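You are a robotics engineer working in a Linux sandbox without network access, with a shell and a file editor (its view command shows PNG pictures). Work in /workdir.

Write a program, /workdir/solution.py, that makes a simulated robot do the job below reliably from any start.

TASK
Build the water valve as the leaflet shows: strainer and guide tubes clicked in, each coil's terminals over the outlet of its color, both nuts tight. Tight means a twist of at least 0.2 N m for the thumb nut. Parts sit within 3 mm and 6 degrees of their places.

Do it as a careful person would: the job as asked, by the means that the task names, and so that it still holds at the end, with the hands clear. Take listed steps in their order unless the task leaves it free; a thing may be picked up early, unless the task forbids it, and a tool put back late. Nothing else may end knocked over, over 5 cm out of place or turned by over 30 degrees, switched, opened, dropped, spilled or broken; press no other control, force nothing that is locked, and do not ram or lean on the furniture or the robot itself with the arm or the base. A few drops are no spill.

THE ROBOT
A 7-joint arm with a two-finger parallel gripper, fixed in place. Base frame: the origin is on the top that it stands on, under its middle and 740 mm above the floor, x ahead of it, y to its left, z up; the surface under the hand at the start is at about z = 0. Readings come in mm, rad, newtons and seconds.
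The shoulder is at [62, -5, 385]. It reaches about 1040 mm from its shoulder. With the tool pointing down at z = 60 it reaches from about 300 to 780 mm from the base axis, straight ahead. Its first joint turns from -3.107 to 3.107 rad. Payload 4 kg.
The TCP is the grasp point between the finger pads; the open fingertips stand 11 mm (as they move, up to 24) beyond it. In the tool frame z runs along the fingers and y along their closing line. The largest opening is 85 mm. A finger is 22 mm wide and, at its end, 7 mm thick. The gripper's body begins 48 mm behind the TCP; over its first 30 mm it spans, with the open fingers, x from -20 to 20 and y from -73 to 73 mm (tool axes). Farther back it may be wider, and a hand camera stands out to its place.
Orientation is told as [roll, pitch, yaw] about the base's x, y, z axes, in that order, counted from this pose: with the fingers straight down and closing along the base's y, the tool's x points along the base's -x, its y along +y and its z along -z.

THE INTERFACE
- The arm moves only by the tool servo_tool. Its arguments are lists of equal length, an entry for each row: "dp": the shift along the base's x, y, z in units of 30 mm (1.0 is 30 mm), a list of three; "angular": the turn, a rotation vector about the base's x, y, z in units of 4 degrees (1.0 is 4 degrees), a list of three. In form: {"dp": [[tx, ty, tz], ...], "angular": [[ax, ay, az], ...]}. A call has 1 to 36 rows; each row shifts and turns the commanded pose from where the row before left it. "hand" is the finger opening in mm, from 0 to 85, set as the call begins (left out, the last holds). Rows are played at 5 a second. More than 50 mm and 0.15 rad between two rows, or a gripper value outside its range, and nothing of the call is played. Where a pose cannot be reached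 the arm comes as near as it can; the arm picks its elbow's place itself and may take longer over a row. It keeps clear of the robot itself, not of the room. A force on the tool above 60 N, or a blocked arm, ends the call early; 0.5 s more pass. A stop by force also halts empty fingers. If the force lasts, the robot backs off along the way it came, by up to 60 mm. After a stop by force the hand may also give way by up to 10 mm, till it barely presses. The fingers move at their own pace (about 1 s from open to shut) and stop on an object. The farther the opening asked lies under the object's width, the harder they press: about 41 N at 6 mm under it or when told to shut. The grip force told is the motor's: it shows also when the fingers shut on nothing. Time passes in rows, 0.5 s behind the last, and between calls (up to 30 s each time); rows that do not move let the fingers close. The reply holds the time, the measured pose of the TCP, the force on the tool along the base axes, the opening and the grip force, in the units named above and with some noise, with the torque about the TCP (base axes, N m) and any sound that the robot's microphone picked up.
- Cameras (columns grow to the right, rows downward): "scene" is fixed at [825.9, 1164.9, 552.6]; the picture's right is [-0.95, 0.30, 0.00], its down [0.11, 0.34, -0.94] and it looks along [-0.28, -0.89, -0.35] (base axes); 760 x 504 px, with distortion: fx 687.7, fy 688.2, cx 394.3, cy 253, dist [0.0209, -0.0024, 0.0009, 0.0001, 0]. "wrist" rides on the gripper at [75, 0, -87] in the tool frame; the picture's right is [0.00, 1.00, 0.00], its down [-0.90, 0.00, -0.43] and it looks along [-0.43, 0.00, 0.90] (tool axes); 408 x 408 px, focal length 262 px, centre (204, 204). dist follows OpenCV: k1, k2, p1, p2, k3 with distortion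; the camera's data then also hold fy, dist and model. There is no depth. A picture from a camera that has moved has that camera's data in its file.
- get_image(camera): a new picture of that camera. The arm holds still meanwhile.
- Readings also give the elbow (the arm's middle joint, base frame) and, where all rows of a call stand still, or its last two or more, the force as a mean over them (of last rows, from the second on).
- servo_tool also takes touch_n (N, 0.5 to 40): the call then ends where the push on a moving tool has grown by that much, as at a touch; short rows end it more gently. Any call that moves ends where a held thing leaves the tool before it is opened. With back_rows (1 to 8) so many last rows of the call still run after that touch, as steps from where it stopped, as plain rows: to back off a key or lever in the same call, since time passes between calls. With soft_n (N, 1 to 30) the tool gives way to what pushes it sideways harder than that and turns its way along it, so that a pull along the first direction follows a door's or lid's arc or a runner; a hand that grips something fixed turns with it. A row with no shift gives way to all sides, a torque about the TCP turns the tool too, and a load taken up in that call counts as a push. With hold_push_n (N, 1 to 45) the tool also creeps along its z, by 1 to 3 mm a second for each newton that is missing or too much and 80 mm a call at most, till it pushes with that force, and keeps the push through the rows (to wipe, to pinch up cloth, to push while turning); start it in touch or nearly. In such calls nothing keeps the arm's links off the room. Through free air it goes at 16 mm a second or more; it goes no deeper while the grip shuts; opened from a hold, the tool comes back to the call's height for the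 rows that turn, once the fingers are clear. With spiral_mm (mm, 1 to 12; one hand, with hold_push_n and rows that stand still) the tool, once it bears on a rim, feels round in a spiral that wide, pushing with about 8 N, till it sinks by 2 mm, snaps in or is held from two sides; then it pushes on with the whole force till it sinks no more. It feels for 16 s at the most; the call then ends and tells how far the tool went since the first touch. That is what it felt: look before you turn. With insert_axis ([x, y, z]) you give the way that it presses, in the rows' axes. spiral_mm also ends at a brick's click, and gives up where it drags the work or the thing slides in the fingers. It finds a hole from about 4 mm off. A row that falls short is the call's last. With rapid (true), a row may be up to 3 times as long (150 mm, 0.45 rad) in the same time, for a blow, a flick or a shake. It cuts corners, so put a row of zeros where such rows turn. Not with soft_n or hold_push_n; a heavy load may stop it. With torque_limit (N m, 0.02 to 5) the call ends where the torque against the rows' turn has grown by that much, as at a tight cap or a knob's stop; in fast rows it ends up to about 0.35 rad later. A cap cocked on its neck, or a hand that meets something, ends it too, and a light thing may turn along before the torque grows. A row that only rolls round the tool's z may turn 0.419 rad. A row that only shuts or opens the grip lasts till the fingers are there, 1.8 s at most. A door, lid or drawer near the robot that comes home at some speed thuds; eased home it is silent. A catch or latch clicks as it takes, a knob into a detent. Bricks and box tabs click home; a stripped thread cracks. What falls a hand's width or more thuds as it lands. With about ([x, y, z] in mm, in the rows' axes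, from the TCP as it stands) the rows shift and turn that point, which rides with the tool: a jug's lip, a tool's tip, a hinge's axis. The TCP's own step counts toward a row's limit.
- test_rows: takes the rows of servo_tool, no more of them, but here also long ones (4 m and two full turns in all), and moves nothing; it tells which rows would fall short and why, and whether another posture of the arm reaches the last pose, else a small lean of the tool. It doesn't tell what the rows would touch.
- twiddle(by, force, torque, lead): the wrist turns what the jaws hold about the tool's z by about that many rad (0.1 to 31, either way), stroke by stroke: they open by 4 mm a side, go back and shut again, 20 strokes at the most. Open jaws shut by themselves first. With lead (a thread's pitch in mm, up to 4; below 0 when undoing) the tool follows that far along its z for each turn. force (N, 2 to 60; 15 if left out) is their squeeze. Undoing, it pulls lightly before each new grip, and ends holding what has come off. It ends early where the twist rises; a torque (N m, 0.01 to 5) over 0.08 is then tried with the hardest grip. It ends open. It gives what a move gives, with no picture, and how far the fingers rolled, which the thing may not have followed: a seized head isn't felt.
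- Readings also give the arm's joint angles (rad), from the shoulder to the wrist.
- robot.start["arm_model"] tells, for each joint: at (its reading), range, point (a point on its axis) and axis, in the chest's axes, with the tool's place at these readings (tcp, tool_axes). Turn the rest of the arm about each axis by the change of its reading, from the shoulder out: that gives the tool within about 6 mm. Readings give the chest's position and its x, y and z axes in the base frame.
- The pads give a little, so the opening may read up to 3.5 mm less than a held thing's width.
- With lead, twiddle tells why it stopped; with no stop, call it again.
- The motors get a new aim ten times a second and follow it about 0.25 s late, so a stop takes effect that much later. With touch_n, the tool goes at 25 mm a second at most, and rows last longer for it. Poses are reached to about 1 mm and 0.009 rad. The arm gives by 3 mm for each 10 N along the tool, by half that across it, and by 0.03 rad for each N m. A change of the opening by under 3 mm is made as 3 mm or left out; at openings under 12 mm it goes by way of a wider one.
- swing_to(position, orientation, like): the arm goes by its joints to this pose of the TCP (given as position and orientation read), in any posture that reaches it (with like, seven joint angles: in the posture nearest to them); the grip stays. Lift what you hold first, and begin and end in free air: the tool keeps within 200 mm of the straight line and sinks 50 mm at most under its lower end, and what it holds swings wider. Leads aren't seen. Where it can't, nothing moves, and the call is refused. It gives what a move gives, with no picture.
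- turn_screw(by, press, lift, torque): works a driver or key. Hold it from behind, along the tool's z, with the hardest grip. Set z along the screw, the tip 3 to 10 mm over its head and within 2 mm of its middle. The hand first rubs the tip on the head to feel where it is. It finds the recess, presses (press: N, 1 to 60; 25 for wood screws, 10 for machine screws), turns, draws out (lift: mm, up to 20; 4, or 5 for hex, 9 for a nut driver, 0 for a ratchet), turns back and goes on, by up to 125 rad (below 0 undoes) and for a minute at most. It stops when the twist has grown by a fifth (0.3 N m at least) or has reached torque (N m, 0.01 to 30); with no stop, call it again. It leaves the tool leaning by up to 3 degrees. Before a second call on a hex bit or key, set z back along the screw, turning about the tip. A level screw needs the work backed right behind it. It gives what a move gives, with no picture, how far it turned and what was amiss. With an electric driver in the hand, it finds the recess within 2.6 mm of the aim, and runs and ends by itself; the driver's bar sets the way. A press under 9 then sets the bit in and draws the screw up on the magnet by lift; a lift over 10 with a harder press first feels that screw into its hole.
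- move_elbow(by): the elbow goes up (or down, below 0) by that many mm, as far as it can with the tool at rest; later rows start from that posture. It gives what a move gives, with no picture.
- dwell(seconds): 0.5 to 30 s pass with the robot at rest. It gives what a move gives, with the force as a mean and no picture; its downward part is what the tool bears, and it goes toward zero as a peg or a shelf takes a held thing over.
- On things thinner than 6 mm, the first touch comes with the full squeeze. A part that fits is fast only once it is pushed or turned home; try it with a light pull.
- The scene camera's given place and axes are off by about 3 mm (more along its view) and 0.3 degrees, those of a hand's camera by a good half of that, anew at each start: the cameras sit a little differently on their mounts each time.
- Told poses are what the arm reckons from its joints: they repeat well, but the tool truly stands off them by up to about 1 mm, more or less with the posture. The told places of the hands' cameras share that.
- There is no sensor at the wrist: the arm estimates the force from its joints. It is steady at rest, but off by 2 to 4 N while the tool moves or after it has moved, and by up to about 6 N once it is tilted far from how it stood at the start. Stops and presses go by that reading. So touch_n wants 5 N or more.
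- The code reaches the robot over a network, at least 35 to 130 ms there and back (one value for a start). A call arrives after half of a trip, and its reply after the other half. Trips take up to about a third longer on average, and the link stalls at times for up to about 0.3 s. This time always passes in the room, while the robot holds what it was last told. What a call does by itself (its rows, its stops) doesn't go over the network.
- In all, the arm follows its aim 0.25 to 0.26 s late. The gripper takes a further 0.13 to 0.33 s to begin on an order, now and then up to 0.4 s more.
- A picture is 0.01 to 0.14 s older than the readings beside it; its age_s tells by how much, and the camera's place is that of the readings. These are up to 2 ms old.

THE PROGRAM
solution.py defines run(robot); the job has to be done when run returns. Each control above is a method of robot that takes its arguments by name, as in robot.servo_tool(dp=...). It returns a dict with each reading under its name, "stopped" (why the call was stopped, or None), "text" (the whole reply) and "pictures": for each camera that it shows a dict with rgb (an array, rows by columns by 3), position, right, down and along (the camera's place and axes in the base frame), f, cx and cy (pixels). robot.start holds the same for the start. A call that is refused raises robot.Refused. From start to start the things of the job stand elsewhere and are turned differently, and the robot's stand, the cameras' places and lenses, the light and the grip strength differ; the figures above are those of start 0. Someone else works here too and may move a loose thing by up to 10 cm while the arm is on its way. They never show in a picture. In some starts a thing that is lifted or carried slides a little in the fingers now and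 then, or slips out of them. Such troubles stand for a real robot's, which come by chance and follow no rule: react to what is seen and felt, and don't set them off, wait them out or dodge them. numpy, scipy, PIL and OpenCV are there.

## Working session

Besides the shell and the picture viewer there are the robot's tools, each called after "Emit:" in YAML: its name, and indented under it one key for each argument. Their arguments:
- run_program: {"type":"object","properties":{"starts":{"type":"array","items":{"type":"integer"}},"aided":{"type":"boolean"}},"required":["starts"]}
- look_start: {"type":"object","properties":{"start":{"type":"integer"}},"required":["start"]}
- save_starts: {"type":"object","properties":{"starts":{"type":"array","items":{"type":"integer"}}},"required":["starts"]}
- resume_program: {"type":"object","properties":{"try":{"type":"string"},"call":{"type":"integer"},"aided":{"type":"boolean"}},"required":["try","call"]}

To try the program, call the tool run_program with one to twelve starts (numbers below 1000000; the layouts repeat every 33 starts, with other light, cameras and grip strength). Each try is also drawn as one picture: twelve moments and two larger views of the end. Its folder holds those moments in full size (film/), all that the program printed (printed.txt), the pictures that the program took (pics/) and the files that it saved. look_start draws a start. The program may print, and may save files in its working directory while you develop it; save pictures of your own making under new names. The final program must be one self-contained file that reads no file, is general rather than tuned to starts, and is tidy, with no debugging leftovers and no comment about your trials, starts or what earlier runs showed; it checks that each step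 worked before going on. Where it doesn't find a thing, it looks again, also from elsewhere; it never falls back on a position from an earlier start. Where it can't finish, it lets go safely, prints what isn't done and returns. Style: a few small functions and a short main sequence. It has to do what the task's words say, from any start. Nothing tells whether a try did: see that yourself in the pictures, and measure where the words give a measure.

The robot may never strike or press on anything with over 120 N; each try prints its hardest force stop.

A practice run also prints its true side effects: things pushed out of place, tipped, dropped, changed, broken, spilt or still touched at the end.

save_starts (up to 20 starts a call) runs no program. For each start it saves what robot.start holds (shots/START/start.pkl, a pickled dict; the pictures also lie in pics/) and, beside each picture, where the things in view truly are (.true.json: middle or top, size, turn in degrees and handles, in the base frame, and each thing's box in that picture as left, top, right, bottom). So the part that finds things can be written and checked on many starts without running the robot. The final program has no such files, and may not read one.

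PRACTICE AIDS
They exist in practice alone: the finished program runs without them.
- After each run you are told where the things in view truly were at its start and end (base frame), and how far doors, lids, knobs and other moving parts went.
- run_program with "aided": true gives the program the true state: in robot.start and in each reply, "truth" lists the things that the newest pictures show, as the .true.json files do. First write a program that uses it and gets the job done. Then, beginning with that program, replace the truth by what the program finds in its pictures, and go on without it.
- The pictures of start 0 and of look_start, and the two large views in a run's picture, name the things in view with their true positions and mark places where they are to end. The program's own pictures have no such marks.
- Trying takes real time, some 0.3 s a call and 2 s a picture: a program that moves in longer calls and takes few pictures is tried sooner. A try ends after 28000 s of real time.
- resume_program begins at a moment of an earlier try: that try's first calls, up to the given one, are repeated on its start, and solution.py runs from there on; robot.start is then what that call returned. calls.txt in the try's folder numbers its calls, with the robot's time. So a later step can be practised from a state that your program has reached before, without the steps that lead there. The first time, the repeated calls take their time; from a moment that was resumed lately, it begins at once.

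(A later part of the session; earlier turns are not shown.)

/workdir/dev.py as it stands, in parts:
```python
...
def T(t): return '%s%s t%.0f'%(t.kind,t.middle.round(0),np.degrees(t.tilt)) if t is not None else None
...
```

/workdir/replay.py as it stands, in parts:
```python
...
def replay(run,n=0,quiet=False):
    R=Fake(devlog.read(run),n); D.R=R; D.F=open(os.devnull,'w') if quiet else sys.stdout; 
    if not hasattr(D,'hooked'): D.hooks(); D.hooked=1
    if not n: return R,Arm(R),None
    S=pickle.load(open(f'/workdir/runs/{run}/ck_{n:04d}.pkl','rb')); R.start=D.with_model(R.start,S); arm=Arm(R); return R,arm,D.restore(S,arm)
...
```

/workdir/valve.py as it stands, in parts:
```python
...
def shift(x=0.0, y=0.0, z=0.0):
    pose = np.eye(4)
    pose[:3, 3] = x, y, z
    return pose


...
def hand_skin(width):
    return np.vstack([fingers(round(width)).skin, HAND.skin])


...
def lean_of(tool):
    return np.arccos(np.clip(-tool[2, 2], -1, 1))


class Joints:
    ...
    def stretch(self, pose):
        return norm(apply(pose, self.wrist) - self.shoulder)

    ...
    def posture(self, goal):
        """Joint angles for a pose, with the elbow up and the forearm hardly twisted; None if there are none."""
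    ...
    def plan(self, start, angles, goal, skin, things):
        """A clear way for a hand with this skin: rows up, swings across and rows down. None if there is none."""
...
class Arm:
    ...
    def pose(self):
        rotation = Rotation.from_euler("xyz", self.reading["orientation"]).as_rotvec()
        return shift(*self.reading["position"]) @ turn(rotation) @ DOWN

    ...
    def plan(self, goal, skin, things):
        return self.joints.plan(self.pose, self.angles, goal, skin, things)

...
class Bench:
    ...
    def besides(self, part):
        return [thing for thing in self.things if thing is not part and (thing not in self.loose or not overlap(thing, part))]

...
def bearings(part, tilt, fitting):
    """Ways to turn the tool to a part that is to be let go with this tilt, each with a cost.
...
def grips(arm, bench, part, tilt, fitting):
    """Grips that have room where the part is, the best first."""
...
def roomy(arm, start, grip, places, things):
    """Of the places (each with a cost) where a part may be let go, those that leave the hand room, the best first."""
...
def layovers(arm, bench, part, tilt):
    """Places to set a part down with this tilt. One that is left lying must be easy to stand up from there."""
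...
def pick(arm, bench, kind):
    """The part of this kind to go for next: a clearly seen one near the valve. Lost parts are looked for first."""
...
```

Emit:
run_program:
  starts: [75,78,90,94,95,68,72,85,93,98,67,87]
  aided: true

```text
start 75: the program ran to its end; ended at 1084 s after 438 calls; force stops 0; side effects: none; picture: runs/022_start75/film.png
truly, at the start (base frame, mm): diaphragm middle [809.0, 127.0, 8.0], turned 152.0 degrees; valve plunger middle [382.0, 176.0, 17.0], turned -54.0 degrees; blue coil middle [329.0, -130.0, 14.0], turned 128.0 degrees; diaphragm middle [553.0, 353.0, 8.0], turned 93.0 degrees; valve plunger middle [290.0, -24.0, 20.0], turned -113.0 degrees; green coil middle [267.0, -185.0, 14.0], turned -3.0 degrees; diaphragm middle [336.0, 356.0, 8.0], turned 14.0 degrees; valve plunger middle [683.0, 77.0, 17.0], turned 178.0 degrees; brown coil middle [216.0, 140.0, 14.0], turned -118.0 degrees; coil yoke middle [55.0, -254.0, 7.0], turned 177.0 degrees; guide tube middle [640.0, 328.0, 12.0], turned 30.0 degrees; guide tube middle [449.0, 224.0, 12.0], turned -71.0 degrees; guide tube middle [658.0, 196.0, 12.0], turned 179.0 degrees; thumb nut middle [430.0, -64.0, 9.0], turned 57.0 degrees; thumb nut middle [150.0, -99.0, 9.0], turned -152.0 degrees; inlet strainer middle [505.0, 323.0, 14.0], turned 124.0 degrees
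truly, at the end (base frame, mm): blue coil middle [344.0, 74.0, 62.0], turned -135.0 degrees; green coil middle [312.0, 42.0, 62.0], turned -133.0 degrees; brown coil middle [279.0, 9.0, 62.0], turned -134.0 degrees; coil yoke middle [315.0, 40.0, 83.0], turned -135.0 degrees; guide tube middle [282.0, 6.0, 58.0], turned -99.0 degrees; guide tube middle [347.0, 72.0, 58.0], turned 115.0 degrees; guide tube middle [315.0, 39.0, 58.0], turned 119.0 degrees; thumb nut middle [374.0, 98.0, 88.0], turned 48.0 degrees; thumb nut middle [255.0, -20.0, 88.0], turned -129.0 degrees; inlet strainer middle [351.0, 2.0, 37.0], turned 71.0 degrees; leaflet middle [518.0, -174.0, 133.0], turned -135.0 degrees; plunger holder middle [534.0, 202.0, 8.0], turned -135.0 degrees
left 0

start 78: the program ran to its end; ended at 480 s after 313 calls; force stops 0; side effects: none; picture: runs/022_start78/film.png
truly, at the start (base frame, mm): diaphragm middle [190.0, 264.0, 8.0], turned 142.0 degrees; valve plunger middle [151.0, 613.0, 17.0], turned 179.0 degrees; blue coil middle [348.0, 0.0, 14.0], turned 162.0 degrees; diaphragm middle [275.0, 414.0, 8.0], turned -90.0 degrees; valve plunger middle [282.0, 326.0, 20.0], turned 57.0 degrees; green coil middle [385.0, 77.0, 14.0], turned -18.0 degrees; diaphragm middle [218.0, 674.0, 8.0], turned 168.0 degrees; valve plunger middle [498.0, 572.0, 17.0], turned -136.0 degrees; brown coil middle [172.0, 103.0, 14.0], turned -69.0 degrees; coil yoke middle [507.0, -41.0, 7.0], turned -36.0 degrees; guide tube middle [253.0, 590.0, 12.0], turned 142.0 degrees; guide tube middle [403.0, 245.0, 12.0], turned 40.0 degrees; guide tube middle [421.0, 665.0, 12.0], turned -126.0 degrees; thumb nut middle [277.0, 73.0, 9.0], turned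 -21.0 degrees; inlet strainer middle [385.0, 356.0, 14.0], turned 53.0 degrees; leaflet middle [570.0, 268.0, 133.0], turned -87.0 degrees
truly, at the end (base frame, mm): diaphragm middle [294.0, 296.0, 38.0], turned 125.0 degrees; valve plunger middle [151.0, 613.0, 17.0], turned 179.0 degrees; blue coil middle [348.0, 0.0, 14.0], turned 162.0 degrees; diaphragm middle [295.0, 250.0, 38.0], turned -99.0 degrees; valve plunger middle [205.0, 432.0, 5.0], turned -89.0 degrees; green coil middle [385.0, 77.0, 14.0], turned -18.0 degrees; diaphragm middle [295.0, 204.0, 38.0], turned 147.0 degrees; valve plunger middle [498.0, 572.0, 17.0], turned -136.0 degrees; brown coil middle [172.0, 103.0, 14.0], turned -69.0 degrees; coil yoke middle [507.0, -41.0, 7.0], turned -36.0 degrees; guide tube middle [253.0, 590.0, 12.0], turned 142.0 degrees; guide tube middle [403.0, 245.0, 12.0], turned 40.0 degrees; guide tube middle [421.0, 665.0, 12.0], turned -126.0 degrees; thumb nut middle [277.0, 73.0, 9.0], turned -21.0 degrees; inlet strainer middle [347.0, 250.0, 37.0], turned 44.0 degrees; plunger holder middle [335.0, 520.0, 8.0], turned -90.0 degrees
Hopeless('the plunger could not be fitted')
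left 12

start 90: the program ran to its end; ended at 986 s after 366 calls; force stops 0; side effects: none; picture: runs/022_start90/film.png
truly, at the start (base frame, mm): diaphragm middle [347.0, -139.0, 8.0], turned 65.0 degrees; valve plunger middle [167.0, -65.0, 17.0], turned 83.0 degrees; blue coil middle [732.0, -142.0, 14.0], turned 2.0 degrees; diaphragm middle [296.0, 277.0, 8.0], turned 15.0 degrees; valve plunger middle [397.0, 199.0, 17.0], turned -86.0 degrees; green coil middle [622.0, -328.0, 14.0], turned 61.0 degrees; diaphragm middle [202.0, 287.0, 8.0], turned -148.0 degrees; valve plunger middle [364.0, -103.0, 17.0], turned 110.0 degrees; brown coil middle [644.0, -79.0, 14.0], turned -125.0 degrees; coil yoke middle [628.0, -203.0, 7.0], turned -38.0 degrees; guide tube middle [153.0, 249.0, 12.0], turned -108.0 degrees; guide tube middle [373.0, 271.0, 12.0], turned -19.0 degrees; guide tube middle [499.0, 79.0, 12.0], turned 162.0 degrees; thumb nut middle [729.0, -217.0, 9.0], turned 148.0 degrees; thumb nut middle [824.0, -161.0, 9.0], turned 60.0 degrees; inlet strainer middle [553.0, -6.0, 14.0], turned 7.0 degrees
truly, at the end (base frame, mm): blue coil middle [421.0, -9.0, 62.0], turned -45.0 degrees; green coil middle [454.0, -41.0, 62.0], turned -45.0 degrees; brown coil middle [486.0, -74.0, 62.0], turned -45.0 degrees; coil yoke middle [456.0, -38.0, 84.0], turned -45.0 degrees; guide tube middle [489.0, -72.0, 58.0], turned 125.0 degrees; guide tube middle [456.0, -39.0, 58.0], turned -26.0 degrees; guide tube middle [424.0, -6.0, 58.0], turned 105.0 degrees; thumb nut middle [397.0, 20.0, 88.0], turned 145.0 degrees; thumb nut middle [515.0, -98.0, 88.0], turned 41.0 degrees; inlet strainer middle [493.0, -2.0, 37.0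], turned 0.0 degrees; leaflet middle [653.0, 166.0, 133.0], turned -43.0 degrees; plunger holder middle [293.0, 180.0, 8.0], turned -45.0 degrees
left 0

start 94: the program ran to its end; ended at 1465 s after 564 calls; force stops 0; side effects: none; picture: runs/022_start94/film.png
truly, at the start (base frame, mm): diaphragm middle [488.0, 65.0, 8.0], turned -69.0 degrees; valve plunger middle [450.0, 31.0, 17.0], turned 42.0 degrees; blue coil middle [442.0, -210.0, 14.0], turned 70.0 degrees; diaphragm middle [372.0, 14.0, 8.0], turned 96.0 degrees; valve plunger middle [585.0, -119.0, 20.0], turned -161.0 degrees; green coil middle [679.0, -179.0, 14.0], turned -126.0 degrees; diaphragm middle [412.0, 230.0, 8.0], turned -93.0 degrees; valve plunger middle [631.0, -61.0, 17.0], turned 26.0 degrees; brown coil middle [752.0, -127.0, 14.0], turned -115.0 degrees; coil yoke middle [688.0, -313.0, 7.0], turned -37.0 degrees; guide tube middle [462.0, 138.0, 12.0], turned 84.0 degrees; guide tube middle [160.0, -6.0, 12.0], turned -103.0 degrees; guide tube middle [587.0, 33.0, 12.0], turned -168.0 degrees; thumb nut middle [873.0, -200.0, 9.0], turned 9.0 degrees; thumb nut middle [878.0, -387.0, 9.0], turned -17.0 degrees; inlet strainer middle [302.0, 295.0, 14.0], turned 160.0 degrees
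truly, at the end (base frame, mm): blue coil middle [492.0, -79.0, 62.0], turned -45.0 degrees; green coil middle [524.0, -112.0, 62.0], turned -44.0 degrees; brown coil middle [556.0, -144.0, 62.0], turned -45.0 degrees; coil yoke middle [527.0, -110.0, 83.0], turned -45.0 degrees; guide tube middle [559.0, -142.0, 58.0], turned -85.0 degrees; guide tube middle [527.0, -110.0, 58.0], turned -168.0 degrees; guide tube middle [494.0, -77.0, 58.0], turned 88.0 degrees; thumb nut middle [467.0, -50.0, 88.0], turned 34.0 degrees; thumb nut middle [586.0, -169.0, 88.0], turned -19.0 degrees; inlet strainer middle [564.0, -73.0, 37.0], turned 158.0 degrees; leaflet middle [741.0, 91.0, 133.0], turned -45.0 degrees; plunger holder middle [364.0, 110.0, 8.0], turned -45.0 degrees
left 0

start 95: the program did not end by itself; ended at 29 s after 9 calls; force stops 0; side effects: none; picture: runs/022_start95/film.png
truly, at the start (base frame, mm): diaphragm middle [485.0, -117.0, 8.0], turned -160.0 degrees; valve plunger middle [512.0, 60.0, 20.0], turned -45.0 degrees; blue coil middle [403.0, -119.0, 14.0], turned -17.0 degrees; diaphragm middle [513.0, 235.0, 8.0], turned -2.0 degrees; valve plunger middle [782.0, 267.0, 17.0], turned -63.0 degrees; green coil middle [384.0, -285.0, 14.0], turned -30.0 degrees; diaphragm middle [775.0, 40.0, 8.0], turned -75.0 degrees; valve plunger middle [801.0, 306.0, 17.0], turned 77.0 degrees; brown coil middle [67.0, -189.0, 14.0], turned -155.0 degrees; coil yoke middle [300.0, -198.0, 7.0], turned 9.0 degrees; guide tube middle [380.0, 62.0, 12.0], turned -69.0 degrees; guide tube middle [568.0, -37.0, 12.0], turned 135.0 degrees; guide tube middle [404.0, 212.0, 12.0], turned -163.0 degrees; thumb nut middle [233.0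, -337.0, 9.0], turned -124.0 degrees; thumb nut middle [347.0, -334.0, 9.0], turned -159.0 degrees; inlet strainer middle [571.0, 307.0, 14.0], turned 54.0 degrees
truly, at the end (base frame, mm): diaphragm middle [485.0, -117.0, 8.0], turned -160.0 degrees; valve plunger middle [512.0, 60.0, 20.0], turned -45.0 degrees; blue coil middle [403.0, -119.0, 14.0], turned -17.0 degrees; diaphragm middle [513.0, 235.0, 8.0], turned -2.0 degrees; valve plunger middle [782.0, 267.0, 17.0], turned -63.0 degrees; green coil middle [384.0, -285.0, 14.0], turned -30.0 degrees; diaphragm middle [775.0, 40.0, 8.0], turned -75.0 degrees; valve plunger middle [801.0, 306.0, 17.0], turned 77.0 degrees; brown coil middle [67.0, -189.0, 14.0], turned -155.0 degrees; coil yoke middle [300.0, -198.0, 7.0], turned 9.0 degrees; guide tube middle [380.0, 62.0, 12.0], turned -69.0 degrees; guide tube middle [568.0, -37.0, 12.0], turned 135.0 degrees; guide tube middle [404.0, 212.0, 12.0], turned -163.0 degrees; thumb nut middle [233.0, -337.0, 9.0], turned -124.0 degrees; thumb nut middle [347.0, -334.0, 9.0], turned -159.0 degrees; inlet strainer middle [571.0, 307.0, 14.0], turned 54.0 degrees

start 68: the program did not end by itself; ended at 35 s after 9 calls; force stops 0; side effects: none; picture: runs/022_start68/film.png
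truly, at the start (base frame, mm): diaphragm middle [162.0, 618.0, 8.0], turned -167.0 degrees; valve plunger middle [260.0, 656.0, 17.0], turned -35.0 degrees; blue coil middle [498.0, -5.0, 14.0], turned 32.0 degrees; diaphragm middle [132.0, 363.0, 8.0], turned 64.0 degrees; valve plunger middle [352.0, 755.0, 17.0], turned -112.0 degrees; green coil middle [177.0, 107.0, 14.0], turned -106.0 degrees; diaphragm middle [375.0, 495.0, 8.0], turned 167.0 degrees; valve plunger middle [476.0, 575.0, 17.0], turned 148.0 degrees; brown coil middle [403.0, 239.0, 14.0], turned 125.0 degrees; coil yoke middle [317.0, 36.0, 7.0], turned -88.0 degrees; guide tube middle [409.0, 400.0, 12.0], turned -30.0 degrees; guide tube middle [106.0, 543.0, 12.0], turned 36.0 degrees; guide tube middle [293.0, 815.0, 12.0], turned 124.0 degrees; thumb nut middle [368.0, 24.0, 9.0], turned -6.0 degrees; thumb nut middle [206.0, -49.0, 9.0], turned 79.0 degrees; inlet strainer middle [420.0, 479.0, 14.0], turned -171.0 degrees
truly, at the end (base frame, mm): diaphragm middle [162.0, 618.0, 8.0], turned -167.0 degrees; valve plunger middle [260.0, 656.0, 17.0], turned -35.0 degrees; blue coil middle [498.0, -5.0, 14.0], turned 32.0 degrees; diaphragm middle [132.0, 363.0, 8.0], turned 64.0 degrees; valve plunger middle [352.0, 755.0, 17.0], turned -112.0 degrees; green coil middle [177.0, 107.0, 14.0], turned -106.0 degrees; diaphragm middle [375.0, 495.0, 8.0], turned 167.0 degrees; valve plunger middle [476.0, 575.0, 17.0], turned 148.0 degrees; brown coil middle [403.0, 239.0, 14.0], turned 125.0 degrees; coil yoke middle [317.0, 36.0, 7.0], turned -88.0 degrees; guide tube middle [409.0, 400.0, 12.0], turned -30.0 degrees; guide tube middle [106.0, 543.0, 12.0], turned 36.0 degrees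; guide tube middle [293.0, 815.0, 12.0], turned 124.0 degrees; thumb nut middle [368.0, 24.0, 9.0], turned -6.0 degrees; thumb nut middle [206.0, -49.0, 9.0], turned 79.0 degrees; inlet strainer middle [420.0, 479.0, 14.0], turned -171.0 degrees

start 72: the program did not end by itself; ended at 13 s after 3 calls; force stops 0; side effects: none; picture: runs/022_start72/film.png
truly, at the start (base frame, mm): diaphragm middle [621.0, -446.0, 8.0], turned -85.0 degrees; valve plunger middle [347.0, -339.0, 20.0], turned 22.0 degrees; blue coil middle [-61.0, -256.0, 14.0], turned -57.0 degrees; diaphragm middle [498.0, -160.0, 8.0], turned -81.0 degrees; valve plunger middle [320.0, -350.0, 20.0], turned 104.0 degrees; green coil middle [240.0, -179.0, 14.0], turned -58.0 degrees; diaphragm middle [732.0, -358.0, 8.0], turned 80.0 degrees; valve plunger middle [769.0, -270.0, 17.0], turned -130.0 degrees; brown coil middle [-116.0, -457.0, 14.0], turned -42.0 degrees; coil yoke middle [83.0, -250.0, 7.0], turned -178.0 degrees; guide tube middle [303.0, -113.0, 12.0], turned -51.0 degrees; guide tube middle [476.0, -260.0, 12.0], turned 59.0 degrees; guide tube middle [477.0, -399.0, 12.0], turned 102.0 degrees; thumb nut middle [-75.0, -371.0, 9.0], turned -137.0 degrees; thumb nut middle [369.0, -454.0, 9.0], turned 94.0 degrees; inlet strainer middle [718.0, -219.0, 14.0], turned -179.0 degrees
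truly, at the end (base frame, mm): diaphragm middle [621.0, -446.0, 8.0], turned -85.0 degrees; valve plunger middle [347.0, -339.0, 20.0], turned 22.0 degrees; blue coil middle [-61.0, -256.0, 14.0], turned -57.0 degrees; diaphragm middle [498.0, -160.0, 8.0], turned -81.0 degrees; valve plunger middle [320.0, -350.0, 20.0], turned 104.0 degrees; green coil middle [240.0, -179.0, 14.0], turned -58.0 degrees; diaphragm middle [732.0, -358.0, 8.0], turned 80.0 degrees; valve plunger middle [769.0, -270.0, 17.0], turned -130.0 degrees; brown coil middle [-116.0, -457.0, 14.0], turned -42.0 degrees; coil yoke middle [83.0, -250.0, 7.0], turned -178.0 degrees; guide tube middle [303.0, -113.0, 12.0], turned -51.0 degrees; guide tube middle [476.0, -260.0, 12.0], turned 59.0 degrees; guide tube middle [477.0, -399.0, 12.0], turned 102.0 degrees; thumb nut middle [-75.0, -371.0, 9.0], turned -137.0 degrees; thumb nut middle [369.0, -454.0, 9.0], turned 94.0 degrees; inlet strainer middle [718.0, -219.0, 14.0], turned -179.0 degrees

start 85: the program ran to its end; ended at 1273 s after 470 calls; force stops 0; side effects: none; picture: runs/022_start85/film.png
truly, at the start (base frame, mm): diaphragm middle [468.0, 196.0, 8.0], turned 56.0 degrees; valve plunger middle [376.0, -189.0, 17.0], turned -175.0 degrees; blue coil middle [874.0, -227.0, 14.0], turned 108.0 degrees; diaphragm middle [370.0, 293.0, 8.0], turned 47.0 degrees; valve plunger middle [353.0, -32.0, 5.0], turned 41.0 degrees; green coil middle [765.0, -421.0, 14.0], turned 68.0 degrees; diaphragm middle [575.0, -21.0, 8.0], turned 100.0 degrees; valve plunger middle [386.0, -76.0, 17.0], turned 135.0 degrees; brown coil middle [670.0, -87.0, 14.0], turned 168.0 degrees; coil yoke middle [729.0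, -301.0, 7.0], turned 70.0 degrees; guide tube middle [409.0, -137.0, 12.0], turned -77.0 degrees; guide tube middle [425.0, 15.0, 12.0], turned -139.0 degrees; guide tube middle [450.0, 86.0, 12.0], turned -86.0 degrees; thumb nut middle [623.0, -52.0, 9.0], turned -92.0 degrees; thumb nut middle [656.0, -201.0, 9.0], turned 98.0 degrees; inlet strainer middle [361.0, 167.0, 14.0], turned 140.0 degrees
truly, at the end (base frame, mm): blue coil middle [491.0, -80.0, 62.0], turned -45.0 degrees; green coil middle [525.0, -112.0, 62.0], turned -46.0 degrees; brown coil middle [556.0, -144.0, 62.0], turned -45.0 degrees; coil yoke middle [527.0, -109.0, 84.0], turned 135.0 degrees; guide tube middle [494.0, -77.0, 58.0], turned -87.0 degrees; guide tube middle [527.0, -110.0, 58.0], turned 75.0 degrees; guide tube middle [559.0, -142.0, 58.0], turned 145.0 degrees; thumb nut middle [467.0, -50.0, 88.0], turned -95.0 degrees; thumb nut middle [586.0, -169.0, 88.0], turned 82.0 degrees; inlet strainer middle [564.0, -73.0, 37.0], turned 141.0 degrees; leaflet middle [720.0, 90.0, 133.0], turned -46.0 degrees; plunger holder middle [262.0, 45.0, 8.0], turned -48.0 degrees
left 0

start 93: the program ran to its end; ended at 1153 s after 455 calls; force stops 0; side effects: none; picture: runs/022_start93/film.png
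truly, at the start (base frame, mm): diaphragm middle [414.0, 118.0, 8.0], turned -169.0 degrees; valve plunger middle [246.0, 136.0, 17.0], turned -29.0 degrees; blue coil middle [803.0, -171.0, 14.0], turned 163.0 degrees; diaphragm middle [421.0, -165.0, 8.0], turned -122.0 degrees; valve plunger middle [173.0, 101.0, 17.0], turned 140.0 degrees; green coil middle [800.0, -311.0, 14.0], turned 41.0 degrees; diaphragm middle [319.0, 356.0, 8.0], turned -27.0 degrees; valve plunger middle [336.0, 419.0, 17.0], turned 151.0 degrees; brown coil middle [809.0, -46.0, 14.0], turned -57.0 degrees; coil yoke middle [693.0, -177.0, 7.0], turned -36.0 degrees; guide tube middle [208.0, -77.0, 12.0], turned 44.0 degrees; guide tube middle [113.0, 280.0, 12.0], turned -127.0 degrees; guide tube middle [540.0, 66.0, 12.0], turned 136.0 degrees; thumb nut middle [626.0, -383.0, 9.0], turned 130.0 degrees; thumb nut middle [521.0, -170.0, 9.0], turned 4.0 degrees; inlet strainer middle [432.0, 49.0, 17.0], turned 158.0 degrees
truly, at the end (base frame, mm): blue coil middle [421.0, -9.0, 62.0], turned -46.0 degrees; green coil middle [454.0, -42.0, 62.0], turned -44.0 degrees; brown coil middle [486.0, -74.0, 62.0], turned -44.0 degrees; coil yoke middle [456.0, -40.0, 83.0], turned -45.0 degrees; guide tube middle [456.0, -39.0, 58.0], turned 76.0 degrees; guide tube middle [489.0, -72.0, 58.0], turned -156.0 degrees; guide tube middle [424.0, -6.0, 58.0], turned 132.0 degrees; thumb nut middle [515.0, -98.0, 88.0], turned 155.0 degrees; thumb nut middle [397.0, 20.0, 88.0], turned 45.0 degrees; inlet strainer middle [493.0, -2.0, 37.0], turned 139.0 degrees; leaflet middle [606.0, 204.0, 133.0], turned -42.0 degrees; plunger holder middle [293.0, 180.0, 8.0], turned -45.0 degrees
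left 0

start 98: the program ran to its end; ended at 378 s after 151 calls; force stops 0; side effects: none; picture: runs/022_start98/film.png
truly, at the start (base frame, mm): diaphragm middle [176.0, 335.0, 8.0], turned -159.0 degrees; valve plunger middle [16.0, 578.0, 17.0], turned -84.0 degrees; blue coil middle [331.0, 203.0, 14.0], turned 164.0 degrees; diaphragm middle [241.0, 760.0, 8.0], turned 96.0 degrees; valve plunger middle [294.0, 347.0, 20.0], turned -109.0 degrees; diaphragm middle [158.0, 519.0, 8.0], turned -44.0 degrees; valve plunger middle [403.0, 388.0, 17.0], turned -175.0 degrees; brown coil middle [513.0, 41.0, 14.0], turned 76.0 degrees; coil yoke middle [384.0, -99.0, 7.0], turned 26.0 degrees; guide tube middle [396.0, 634.0, 12.0], turned 29.0 degrees; guide tube middle [219.0, 426.0, 12.0], turned 21.0 degrees; guide tube middle [473.0, 708.0, 12.0], turned 127.0 degrees; thumb nut middle [353.0, 121.0, 9.0], turned -88.0 degrees; thumb nut middle [380.0, 287.0, 9.0], turned 45.0 degrees; inlet strainer middle [100.0, 587.0, 14.0], turned -16.0 degrees; leaflet middle [527.0, 338.0, 133.0], turned -88.0 degrees
truly, at the end (base frame, mm): diaphragm middle [245.0, 346.0, 38.0], turned -113.0 degrees; valve plunger middle [16.0, 578.0, 17.0], turned -84.0 degrees; blue coil middle [331.0, 203.0, 14.0], turned 164.0 degrees; diaphragm middle [245.0, 255.0, 38.0], turned 97.0 degrees; valve plunger middle [245.0, 346.0, 54.0], turned -79.0 degrees; diaphragm middle [245.0, 300.0, 38.0], turned -52.0 degrees; valve plunger middle [245.0, 300.0, 54.0], turned -159.0 degrees; brown coil middle [513.0, 41.0, 14.0], turned 76.0 degrees; coil yoke middle [384.0, -99.0, 7.0], turned 26.0 degrees; guide tube middle [396.0, 634.0, 12.0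], turned 29.0 degrees; guide tube middle [219.0, 426.0, 12.0], turned 21.0 degrees; guide tube middle [473.0, 708.0, 12.0], turned 127.0 degrees; thumb nut middle [353.0, 121.0, 9.0], turned -88.0 degrees; thumb nut middle [380.0, 287.0, 9.0], turned 45.0 degrees; inlet strainer middle [297.0, 300.0, 37.0], turned -16.0 degrees; plunger holder middle [285.0, 570.0, 8.0], turned -90.0 degrees
Hopeless('the plunger could not be fitted')
left 10

start 67: the program did not end by itself; ended at 35 s after 9 calls; force stops 0; side effects: none; picture: runs/022_start67/film.png
truly, at the start (base frame, mm): diaphragm middle [348.0, 2.0, 8.0], turned 50.0 degrees; valve plunger middle [680.0, 40.0, 17.0], turned -8.0 degrees; blue coil middle [234.0, -311.0, 14.0], turned 161.0 degrees; diaphragm middle [405.0, 237.0, 8.0], turned 47.0 degrees; valve plunger middle [377.0, 49.0, 17.0], turned 45.0 degrees; green coil middle [155.0, -405.0, 14.0], turned -57.0 degrees; diaphragm middle [568.0, -72.0, 8.0], turned 43.0 degrees; valve plunger middle [368.0, 89.0, 17.0], turned -108.0 degrees; brown coil middle [184.0, -26.0, 14.0], turned -150.0 degrees; coil yoke middle [53.0, -312.0, 7.0], turned -119.0 degrees; guide tube middle [613.0, 124.0, 12.0], turned -76.0 degrees; guide tube middle [428.0, -140.0, 12.0], turned 68.0 degrees; guide tube middle [692.0, -118.0, 12.0], turned 164.0 degrees; thumb nut middle [382.0, -245.0, 9.0], turned -15.0 degrees; thumb nut middle [290.0, -288.0, 9.0], turned -110.0 degrees; inlet strainer middle [334.0, 197.0, 14.0], turned 135.0 degrees
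truly, at the end (base frame, mm): diaphragm middle [348.0, 2.0, 8.0], turned 50.0 degrees; valve plunger middle [680.0, 40.0, 17.0], turned -8.0 degrees; blue coil middle [234.0, -311.0, 14.0], turned 161.0 degrees; diaphragm middle [405.0, 237.0, 8.0], turned 47.0 degrees; valve plunger middle [377.0, 49.0, 17.0], turned 45.0 degrees; green coil middle [155.0, -405.0, 14.0], turned -57.0 degrees; diaphragm middle [568.0, -72.0, 8.0], turned 43.0 degrees; valve plunger middle [368.0, 89.0, 17.0], turned -108.0 degrees; brown coil middle [184.0, -26.0, 14.0], turned -150.0 degrees; coil yoke middle [53.0, -312.0, 7.0], turned -119.0 degrees; guide tube middle [613.0, 124.0, 12.0], turned -76.0 degrees; guide tube middle [428.0, -140.0, 12.0], turned 68.0 degrees; guide tube middle [692.0, -118.0, 12.0], turned 164.0 degrees; thumb nut middle [382.0, -245.0, 9.0], turned -15.0 degrees; thumb nut middle [290.0, -288.0, 9.0], turned -110.0 degrees; inlet strainer middle [334.0, 197.0, 14.0], turned 135.0 degrees

start 87: the program ran to its end; ended at 1078 s after 406 calls; force stops 0; side effects: none; picture: runs/022_start87/film.png
truly, at the start (base frame, mm): diaphragm middle [374.0, 78.0, 8.0], turned 144.0 degrees; valve plunger middle [588.0, 37.0, 17.0], turned -29.0 degrees; blue coil middle [319.0, -461.0, 14.0], turned 138.0 degrees; diaphragm middle [539.0, 222.0, 8.0], turned -112.0 degrees; valve plunger middle [188.0, 58.0, 17.0], turned -91.0 degrees; green coil middle [151.0, -363.0, 14.0], turned 112.0 degrees; diaphragm middle [580.0, 257.0, 8.0], turned -37.0 degrees; valve plunger middle [550.0, -45.0, 17.0], turned 110.0 degrees; brown coil middle [374.0, -198.0, 14.0], turned -57.0 degrees; coil yoke middle [86.0, -328.0, 7.0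], turned -144.0 degrees; guide tube middle [206.0, 13.0, 12.0], turned -133.0 degrees; guide tube middle [369.0, 212.0, 12.0], turned -124.0 degrees; guide tube middle [488.0, -82.0, 12.0], turned 107.0 degrees; thumb nut middle [271.0, -348.0, 9.0], turned -16.0 degrees; thumb nut middle [244.0, -246.0, 9.0], turned -27.0 degrees; inlet strainer middle [432.0, 44.0, 12.0], turned 86.0 degrees
truly, at the end (base frame, mm): blue coil middle [345.0, -67.0, 62.0], turned -135.0 degrees; green coil middle [312.0, -100.0, 62.0], turned -136.0 degrees; brown coil middle [280.0, -132.0, 62.0], turned -135.0 degrees; coil yoke middle [314.0, -103.0, 83.0], turned -135.0 degrees; guide tube middle [347.0, -70.0, 58.0], turned 179.0 degrees; guide tube middle [315.0, -102.0, 58.0], turned 110.0 degrees; guide tube middle [282.0, -135.0, 58.0], turned 87.0 degrees; thumb nut middle [255.0, -162.0, 88.0], turned -33.0 degrees; thumb nut middle [374.0, -43.0, 88.0], turned 58.0 degrees; inlet strainer middle [351.0, -139.0, 37.0], turned -129.0 degrees; leaflet middle [519.0, -296.0, 133.0], turned -136.0 degrees; plunger holder middle [542.0, 78.0, 8.0], turned -137.0 degrees
left 0
```

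```bash
cd /workdir; for s in 95 68 72 67; do tail -n 3 runs/022_start$s/printed.txt runs/022_start$s/dev.txt; done; dmesg 2>/dev/null | tail -5; for s in 78 98; do echo == $s; grep -n "PRINT\|END\|drag\|STEP" runs/022_start$s/dev.txt | cut -c1-170 | head -60; done
```

```text
==> runs/022_start95/printed.txt <==

==> runs/022_start95/dev.txt <==
==> runs/022_start68/printed.txt <==

==> runs/022_start68/dev.txt <==
==> runs/022_start72/printed.txt <==

==> runs/022_start72/dev.txt <==
==> runs/022_start67/printed.txt <==

==> runs/022_start67/dev.txt <==
== 78
4:[37 101s] === STEP strainer (0.0, 52.0, 20.5)
14:[55 126s] === STEP diaphragm (-46.0, 0, 30.3)
22:[69 142s] === STEP diaphragm (0.0, 0, 30.3)
30:[84 161s] === STEP diaphragm (46.0, 0, 30.3)
33:[95 178s] PRINT the fingers did not close on the diaphragm
42:[109 198s] === STEP plunger (-46.0, 0, 37)
45:[110 199s] drag plunger[282. 326.  20.] t0 valve frame [-76. -13.  20.] 12s (array([-35., -20.,   0.]), 10)
58:[136 276s] PRINT the plunger is not where it was seen
121:[246 403s] PRINT the fingers did not close on the plunger
158:[309 477s] END Hopeless('the plunger could not be fitted')
== 98
4:[30 109s] === STEP strainer (0.0, 52.0, 20.5)
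14:[48 134s] === STEP diaphragm (-46.0, 0, 30.3)
22:[62 152s] === STEP diaphragm (0.0, 0, 30.3)
30:[77 171s] === STEP diaphragm (46.0, 0, 30.3)
38:[92 197s] === STEP plunger (-46.0, 0, 37)
48:[113 233s] === STEP plunger (0.0, 0, 37)
56:[128 252s] === STEP plunger (46.0, 0, 37)
59:[129 253s] drag plunger[ 16. 577.  17.] t0 valve frame [-278. -228.   17.] 2s None
60:[129 253s] PRINT there is no way to get at the plunger
68:[139 283s] drag plunger[ 15. 578.  17.] t0 valve frame [-279. -229.   17.] 2s None
69:[139 283s] PRINT there is no way to get at the plunger
73:[140 283s] drag plunger[ 15. 577.  17.] t0 valve frame [-279. -229.   17.] 3s None
74:[140 283s] PRINT there is no way to get at the plunger
78:[141 283s] drag plunger[ 15. 578.  17.] t0 valve frame [-279. -229.   17.] 1s None
79:[141 283s] PRINT there is no way to get at the plunger
83:[142 283s] drag plunger[ 15. 577.  17.] t0 valve frame [-279. -229.   17.] 1s None
84:[142 283s] PRINT there is no way to get at the plunger
88:[143 283s] drag plunger[ 15. 577.  17.] t0 valve frame [-279. -229.   17.] 2s None
89:[143 283s] PRINT there is no way to get at the plunger
93:[144 283s] drag plunger[ 15. 577.  17.] t0 valve frame [-279. -229.   17.] 2s None
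94:[144 283s] PRINT there is no way to get at the plunger
98:[145 283s] drag plunger[ 15. 577.  17.] t0 valve frame [-279. -229.   17.] 1s None
99:[145 283s] PRINT there is no way to get at the plunger
103:[146 283s] drag plunger[ 15. 578.  17.] t0 valve frame [-279. -229.   17.] 1s None
104:[146 283s] PRINT there is no way to get at the plunger
108:[147 283s] drag plunger[ 15. 577.  17.] t0 valve frame [-279. -229.   17.] 1s None
109:[147 283s] PRINT there is no way to get at the plunger
113:[148 283s] drag plunger[ 15. 577.  17.] t0 valve frame [-279. -229.   17.] 1s None
114:[148 283s] PRINT there is no way to get at the plunger
118:[149 283s] drag plunger[ 15. 577.  17.] t0 valve frame [-279. -229.   17.] 1s None
119:[149 283s] PRINT there is no way to get at the plunger
123:[150 283s] drag plunger[ 15. 577.  17.] t0 valve frame [-279. -229.   17.] 1s None
124:[150 283s] PRINT there is no way to get at the plunger
125:[150 283s] END Hopeless('the plunger could not be fitted')
```

```bash
cd /workdir; sed -n 42,160p runs/022_start78/dev.txt | cut -c1-200 | head -70; sed -n 56,70p runs/022_start98/dev.txt | cut -c1-200; for s in 75 90 94 85 93 87; do echo == $s; grep "PRINT\|END\|drag" runs/022_start$s/dev.txt | cut -c1-150; done
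```

```text
[109 198s] === STEP plunger (-46.0, 0, 37)
[110 199s] plan plunger[282. 326.  20.] t0 e0.60 fit 9s None
[110 199s] plan plunger[282. 326.  20.] t0 e0.60 tilt0 42s None
[110 199s] drag plunger[282. 326.  20.] t0 valve frame [-76. -13.  20.] 12s (array([-35., -20.,   0.]), 10)
[113 235s] relocate plunger[282. 326.  20.] t0 -> [ 0.2 -1.5  0. ] [0. 0. 0.] t0 score 0.43 | true [-0.  1. -0.] t0
[116 239s]     servo_tool {'touch_n': 5} -> stopped in row 1: the force on the tool changed by as much as was asked
[121 243s] surveyed 3s missing {'plunger': np.int64(-1)} ['plunger[152. 613.  17.] t0 e0.60', 'plunger[295. 365.  20.] t0 e0.48', 'plunger[498. 573.  17.] t0 e0.27', 'plunger[253. 328.   8.] t90 e0.13
[121 243s] plan plunger[253. 328.   8.] t90 e0.13 tilt0 1s None
[121 243s] plan plunger[253. 328.   8.] t90 e0.13 tilt90 1s lean 0/0 w10/28 tcp[ 0. 22. 31.]
[124 253s] relocate plunger[253. 328.   8.] t90 -> [-0.5  0.2  0. ] [-0.  0. -2.] t90 score 0.56 | true [ 1. -1.  0.] t90
[127 258s] took plunger w 9.9 f 35.4 off [ 0.2 -0.6 -0.2]
[127 258s] carry glide 15 rows top 64
[129 262s] sight plunger moved [ 0.  -0.1 -0.1] [ 0.   0.1 -0. ] w 9.7 score 0.60 | true [1. 1. 1.] t90
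[130 264s]     servo_tool {'touch_n': 6} -> stopped in row 1: the force on the tool changed by as much as was asked
[133 267s] plan plunger[295. 365.  20.] t0 e0.48 fit 2s lean 0/0 w10/28 tcp[ 0.  0. 44.]
[136 276s] relocate plunger[295. 365.  20.] t0 -> None | true [-88.  66. -15.] t90
[136 276s] PRINT the plunger is not where it was seen
[137 277s] plan plunger[206. 431.   5.] t90 e0.60 tilt0 0s None
[137 277s] plan plunger[206. 431.   5.] t90 e0.60 tilt90 0s lean 0/0 w10/28 tcp[ 0. 22. 31.]
[140 283s] relocate plunger[206. 431.   5.] t90 -> [-4.4  1.4 12.2] [-69.  69.  69.] t0 score 0.51 | true [  5.  -1. -12.] t90
[141 285s] plan plunger[202. 432.  17.] t0 e0.57 fit 0s lean 0/0 w10/28 tcp[ 0.  0. 44.]
[144 287s] relocate plunger[202. 432.  17.] t0 -> [  5.5  -0.4 -12.2] [ 69. -69. -69.] t90 score 0.52 | true [-0. -1.  0.] t90
[145 288s] plan plunger[207. 432.   5.] t90 e0.56 tilt0 0s None
[145 288s] plan plunger[207. 432.   5.] t90 e0.56 tilt90 0s lean 0/0 w10/28 tcp[ 0. 22. 31.]
[148 291s] relocate plunger[207. 432.   5.] t90 -> [ 0.3 -0.2 -0.4] [-0.  1. -1.] t89 score 0.51 | true [-1. -1.  1.] t90
[151 296s] took plunger w 9.9 f 35.9 off [-0.1 -0.8 -0. ]
[151 296s] carry glide 4 rows top 65
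[153 297s] sight plunger moved [ 0.   0.2 -0. ] [-0.   0.2 -0. ] w 9.9 score 0.15 | true [-0.  1.  0.] t91
[154 299s]     servo_tool {'touch_n': 6} -> stopped in row 1: the force on the tool changed by as much as was asked
[157 302s] plan plunger[205. 431.   5.] t90 e0.30 tilt0 0s None
[157 302s] plan plunger[205. 431.   5.] t90 e0.30 tilt90 0s lean 0/0 w10/28 tcp[ 0. 22. 31.]
[160 305s] relocate plunger[205. 431.   5.] t90 -> [-4.8  1.2 12.2] [-69.  69.  69.] t0 score 0.52 | true [  5.  -1. -12.] t90
[161 306s] plan plunger[200. 433.  17.] t0 e0.60 fit 1s lean 0/0 w10/28 tcp[ 0.  0. 44.]
[164 308s] relocate plunger[200. 433.  17.] t0 -> [  4.8  -0.2 -12.2] [ 69. -69. -69.] t90 score 0.53 | true [ 0. -0.  0.] t90
[165 310s] plan plunger[205. 432.   5.] t90 e0.58 tilt0 0s None
[165 310s] plan plunger[205. 432.   5.] t90 e0.58 tilt90 0s lean 0/0 w10/28 tcp[ 0. 22. 31.]
[168 312s] relocate plunger[205. 432.   5.] t90 -> [ 0.4 -0.2  0. ] [ 0.  0. -0.] t90 score 0.52 | true [-0. -0.  0.] t90
[171 318s] took plunger w 9.7 f 35.3 off [-0.3 -0.1  0.5]
[171 318s] carry glide 4 rows top 63
[173 319s] sight plunger moved [-0.3  0.2 -0. ] [-0.   0.1 -0. ] w 9.7 score 0.11 | true [-1.  0.  1.] t90
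[174 321s]     servo_tool {'touch_n': 6} -> stopped in row 1: the force on the tool changed by as much as was asked
[177 324s] plan plunger[204. 430.   5.] t90 e0.30 tilt0 0s None
[177 324s] plan plunger[204. 430.   5.] t90 e0.30 tilt90 0s lean 0/0 w10/28 tcp[ 0. 22. 31.]
[180 327s] relocate plunger[204. 430.   5.] t90 -> [-0.5  0.9 -0.1] [ 0.  1. -0.] t89 score 0.52 | true [ 0. -0.  0.] t90
[183 332s] took plunger w 9.9 f 37.0 off [0.5 0.1 0.5]
[183 332s] carry glide 4 rows top 64
[185 334s] sight plunger moved [-0.6  0.1  0. ] [ 0.   0.1 -0. ] w 9.9 score 0.09 | true [-1.  0.  0.] t91
[186 335s]     servo_tool {'touch_n': 6} -> stopped in row 1: the force on the tool changed by as much as was asked
[189 338s] plan plunger[205. 430.   5.] t90 e0.30 tilt0 0s None
[189 338s] plan plunger[205. 430.   5.] t90 e0.30 tilt90 0s lean 0/0 w10/28 tcp[ 0. 22. 31.]
[192 342s] relocate plunger[205. 430.   5.] t90 -> [-5.3  0.1 12.2] [-69.  69.  69.] t0 score 0.50 | true [  5.   0. -12.] t90
[193 343s] plan plunger[200. 430.  17.] t0 e0.54 fit 0s lean 0/0 w10/28 tcp[ 0.  0. 44.]
[196 345s] relocate plunger[200. 430.  17.] t0 -> [  4.8   0.7 -12.2] [ 69. -69. -69.] t90 score 0.55 | true [ 0. -1.  0.] t90
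[197 346s] plan plunger[205. 431.   5.] t90 e0.60 tilt0 0s None
[197 346s] plan plunger[205. 431.   5.] t90 e0.60 tilt90 0s lean 0/0 w10/28 tcp[ 0. 22. 31.]
[200 349s] relocate plunger[205. 431.   5.] t90 -> [ 0.3 -0.2 -0.4] [0. 1. 0.] t89 score 0.49 | true [ 0. -1.  1.] t90
[203 354s] took plunger w 9.9 f 36.2 off [-0.5 -0.5  0.2]
[203 354s] carry glide 4 rows top 64
[205 355s] sight plunger moved [-0.2  0.2 -0. ] [-0.   0.2 -0. ] w 9.9 score 0.09 | true [-1.  0.  1.] t91
[206 357s]     servo_tool {'touch_n': 6} -> stopped in row 1: the force on the tool changed by as much as was asked
[209 360s] plan plunger[204. 430.   5.] t90 e0.30 tilt0 0s None
[209 360s] plan plunger[204. 430.   5.] t90 e0.30 tilt90 0s lean 0/0 w10/28 tcp[ 0. 22. 31.]
[212 363s] relocate plunger[204. 430.   5.] t90 -> [ 1.1  1.6 -0.7] [0. 1. 0.] t89 score 0.52 | true [-1. -0.  1.] t90
[215 368s] took plunger w 9.9 f 34.9 off [ 0.3  0.2 -0.5]
[215 368s] carry glide 4 rows top 65
[217 370s] sight plunger moved [-0.6  0.2 -0. ] [0. 0. 0.] w 9.9 score 0.09 | true [-1.  0.  1.] t91
[218 371s]     servo_tool {'touch_n': 6} -> stopped in row 1: the force on the tool changed by as much as was asked
[221 375s] plan plunger[205. 430.   5.] t90 e0.30 tilt0 0s None
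[221 375s] plan plunger[205. 430.   5.] t90 e0.30 tilt90 0s lean 0/0 w10/28 tcp[ 0. 22. 31.]
[224 378s] relocate plunger[205. 430.   5.] t90 -> [-0.9  0.7  0. ] [0. 0. 1.] t90 score 0.51 | true [-0. -1.  0.] t90
[128 252s] === STEP plunger (46.0, 0, 37)
[129 253s] plan plunger[ 16. 577.  17.] t0 e0.60 fit 3s None
[129 253s] plan plunger[ 16. 577.  17.] t0 e0.60 tilt0 3s None
[129 253s] drag plunger[ 16. 577.  17.] t0 valve frame [-278. -228.   17.] 2s None
[129 253s] PRINT there is no way to get at the plunger
[132 270s] relocate diaphragm[245. 253.  38.] t0 -> [-0.3  0.   0. ] [0. 0. 0.] t0 score 0.55 | true [0. 2. 0.] t0
[132 270s] relocate plunger[245. 345.  54.] t0 -> [-1.3 -0.2  0. ] [0. 0. 0.] t0 score 0.27 | true [ 2.  1. -0.] t0
[132 270s] relocate plunger[245. 299.  54.] t0 -> [-0.6  0.2  0. ] [0. 0. 0.] t0 score 0.48 | true [ 1.  0. -0.] t0
[135 276s] relocate plunger[245. 345.  54.] t0 -> [ 0.1 -0.1  0. ] [0. 0. 0.] t0 score 0.47 | true [ 0.  1. -0.] t0
[139 283s] surveyed 20s missing {} []
[139 283s] plan plunger[ 15. 578.  17.] t0 e0.26 fit 3s None
[139 283s] plan plunger[ 15. 578.  17.] t0 e0.26 tilt0 2s None
[139 283s] drag plunger[ 15. 578.  17.] t0 valve frame [-279. -229.   17.] 2s None
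[139 283s] PRINT there is no way to get at the plunger
[140 283s] surveyed 17s missing {} []
== 75
== 90
== 94
[84 180s] PRINT the diaphragm slipped out of the fingers
[224 451s] PRINT the tube slipped out of the fingers
[484 959s] PRINT the yoke slipped out of the fingers
== 85
[57 152s] PRINT the diaphragm slipped out of the fingers
[83 189s] PRINT the fingers did not close on the diaphragm
[144 352s] PRINT the plunger is not where it was seen
[170 396s] PRINT the plunger slipped out of the fingers
== 93
[177 318s] PRINT the tube has slid too far in the fingers
[245 428s] PRINT the tube slipped out of the fingers
[283 526s] PRINT the tube has slid too far in the fingers
[322 584s] PRINT the blue coil slipped out of the fingers
== 87
[216 410s] PRINT swing_to was refused: it found no way there; nothing moved
[257 486s] PRINT the tube slipped out of the fingers
```

```bash
cd /workdir; export PYTHONPATH=$PYTHONPATH:tmp; ls runs/022_start78/ | tr '\n' ' '; cat > tmp/p1.py <<'E'
from replay import *
R,arm,b=replay('022_start78',int(sys.argv[1]),True)
print([D.T(p)+' e%.2f'%p.evidence for p in b.loose if p.kind=='plunger'])
part=pick(arm,b,'plunger'); print(part.pose.round(2))
places=list(layovers(arm,b,part,0)); print(len(places),[(p[:2,3].round(0),round(c,1)) for p,c in places[::12]])
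G=list(itertools.islice(grips(arm,b,part,0,False),200)); print(len(G))
B=list(bearings(part,0,False)); print(len(B),[(round(np.degrees(o[1])),round(np.degrees(o[2])),round(np.degrees(lean_of(t))),round(arm.joints.stretch(t)),round(arm.joints.stretch(t@shift(z=-BACK)))) for o,t,c in B][:40])
for g in G[:10]:
    t=part.pose@g.take; print(np.degrees(lean_of(t)).round(),len(list(itertools.islice(roomy(arm,t,g,places,b.besides(part)),6))),arm.joints.posture(t),arm.plan(t@shift(z=-BACK),hand_skin(g.opening),b.things) is not None)
E
python tmp/p1.py $(ls runs/022_start78/ck_* | sed -n 12p | grep -o '0[0-9]*.pkl' | sed 's/^0*//;s/.pkl//')
```

```text
calls.txt ck_0038.pkl ck_0056.pkl ck_0070.pkl ck_0085.pkl ck_0110.pkl ck_0133.pkl ck_0137.pkl ck_0141.pkl ck_0145.pkl ck_0157.pkl ck_0161.pkl ck_0165.pkl ck_0177.pkl ck_0189.pkl ck_0193.pkl ck_0197.pkl ck_0209.pkl ck_0221.pkl ck_0233.pkl ck_0237.pkl ck_0247.pkl ck_0248.pkl ck_0253.pkl ck_0265.pkl ck_0277.pkl ck_0289.pkl ck_0293.pkl ck_0297.pkl ck_0309.pkl dev.txt film film.png log.pkl pics printed.txt solution.py ['plunger[152. 613.  17.] t0 e0.60', 'plunger[205. 432.   5.] t90 e0.58', 'plunger[498. 573.  17.] t0 e0.27']
[[  0.01   0.    -1.   221.82]
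 [ -1.     0.    -0.01 432.48]
 [  0.     1.     0.     4.75]
 [  0.     0.     0.     1.  ]]
96 [(array([205., 431.]), np.float64(0.3)), (array([145., 491.]), np.float64(0.5)), (array([145., 371.]), np.float64(0.5)), (array([ 85., 431.]), np.float64(0.6)), (array([ 86., 551.]), np.float64(0.9)), (array([ 383., -110.]), np.float64(1.4)), (array([415., 400.]), np.float64(2.2)), (array([416., 520.]), np.float64(2.4))]
2
96 [(60, 30, 64, 443, 434), (60, 35, 60, 420, 406), (60, 40, 56, 398, 380), (60, 45, 52, 378, 355), (60, 50, 48, 360, 333), (60, 55, 45, 345, 313), (60, 60, 41, 332, 297), (60, 65, 38, 324, 286), (60, 70, 36, 319, 280), (75, 25, 66, 485, 484), (75, 30, 61, 466, 461), (75, 35, 56, 447, 439), (75, 40, 52, 430, 418), (75, 45, 47, 414, 400), (75, 50, 42, 401, 383), (75, 55, 38, 390, 370), (75, 60, 33, 382, 360), (75, 65, 29, 377, 353), (75, 70, 25, 374, 351), (90, 25, 65, 511, 514), (90, 30, 60, 497, 498), (90, 35, 55, 485, 483), (90, 40, 50, 473, 470), (90, 45, 45, 464, 458), (90, 50, 40, 456, 449), (90, 55, 35, 450, 442), (90, 60, 30, 446, 437), (90, 65, 25, 444, 435), (90, 70, 20, 444, 435), (105, 25, 66, 542, 549), (105, 30, 61, 535, 541), (105, 35, 56, 528, 533), (105, 40, 52, 523, 527), (105, 45, 47, 519, 523), (105, 50, 42, 516, 520), (105, 55, 38, 515, 518), (105, 60, 33, 515, 518), (105, 65, 29, 517, 520), (105, 70, 25, 520, 523), (120, 30, 64, 574, 586)]
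20.0 6 [1.77 1.   0.38 1.91 0.12 0.26 1.48] False
25.0 6 [1.89 1.05 0.46 1.91 0.14 0.27 1.37] False
```

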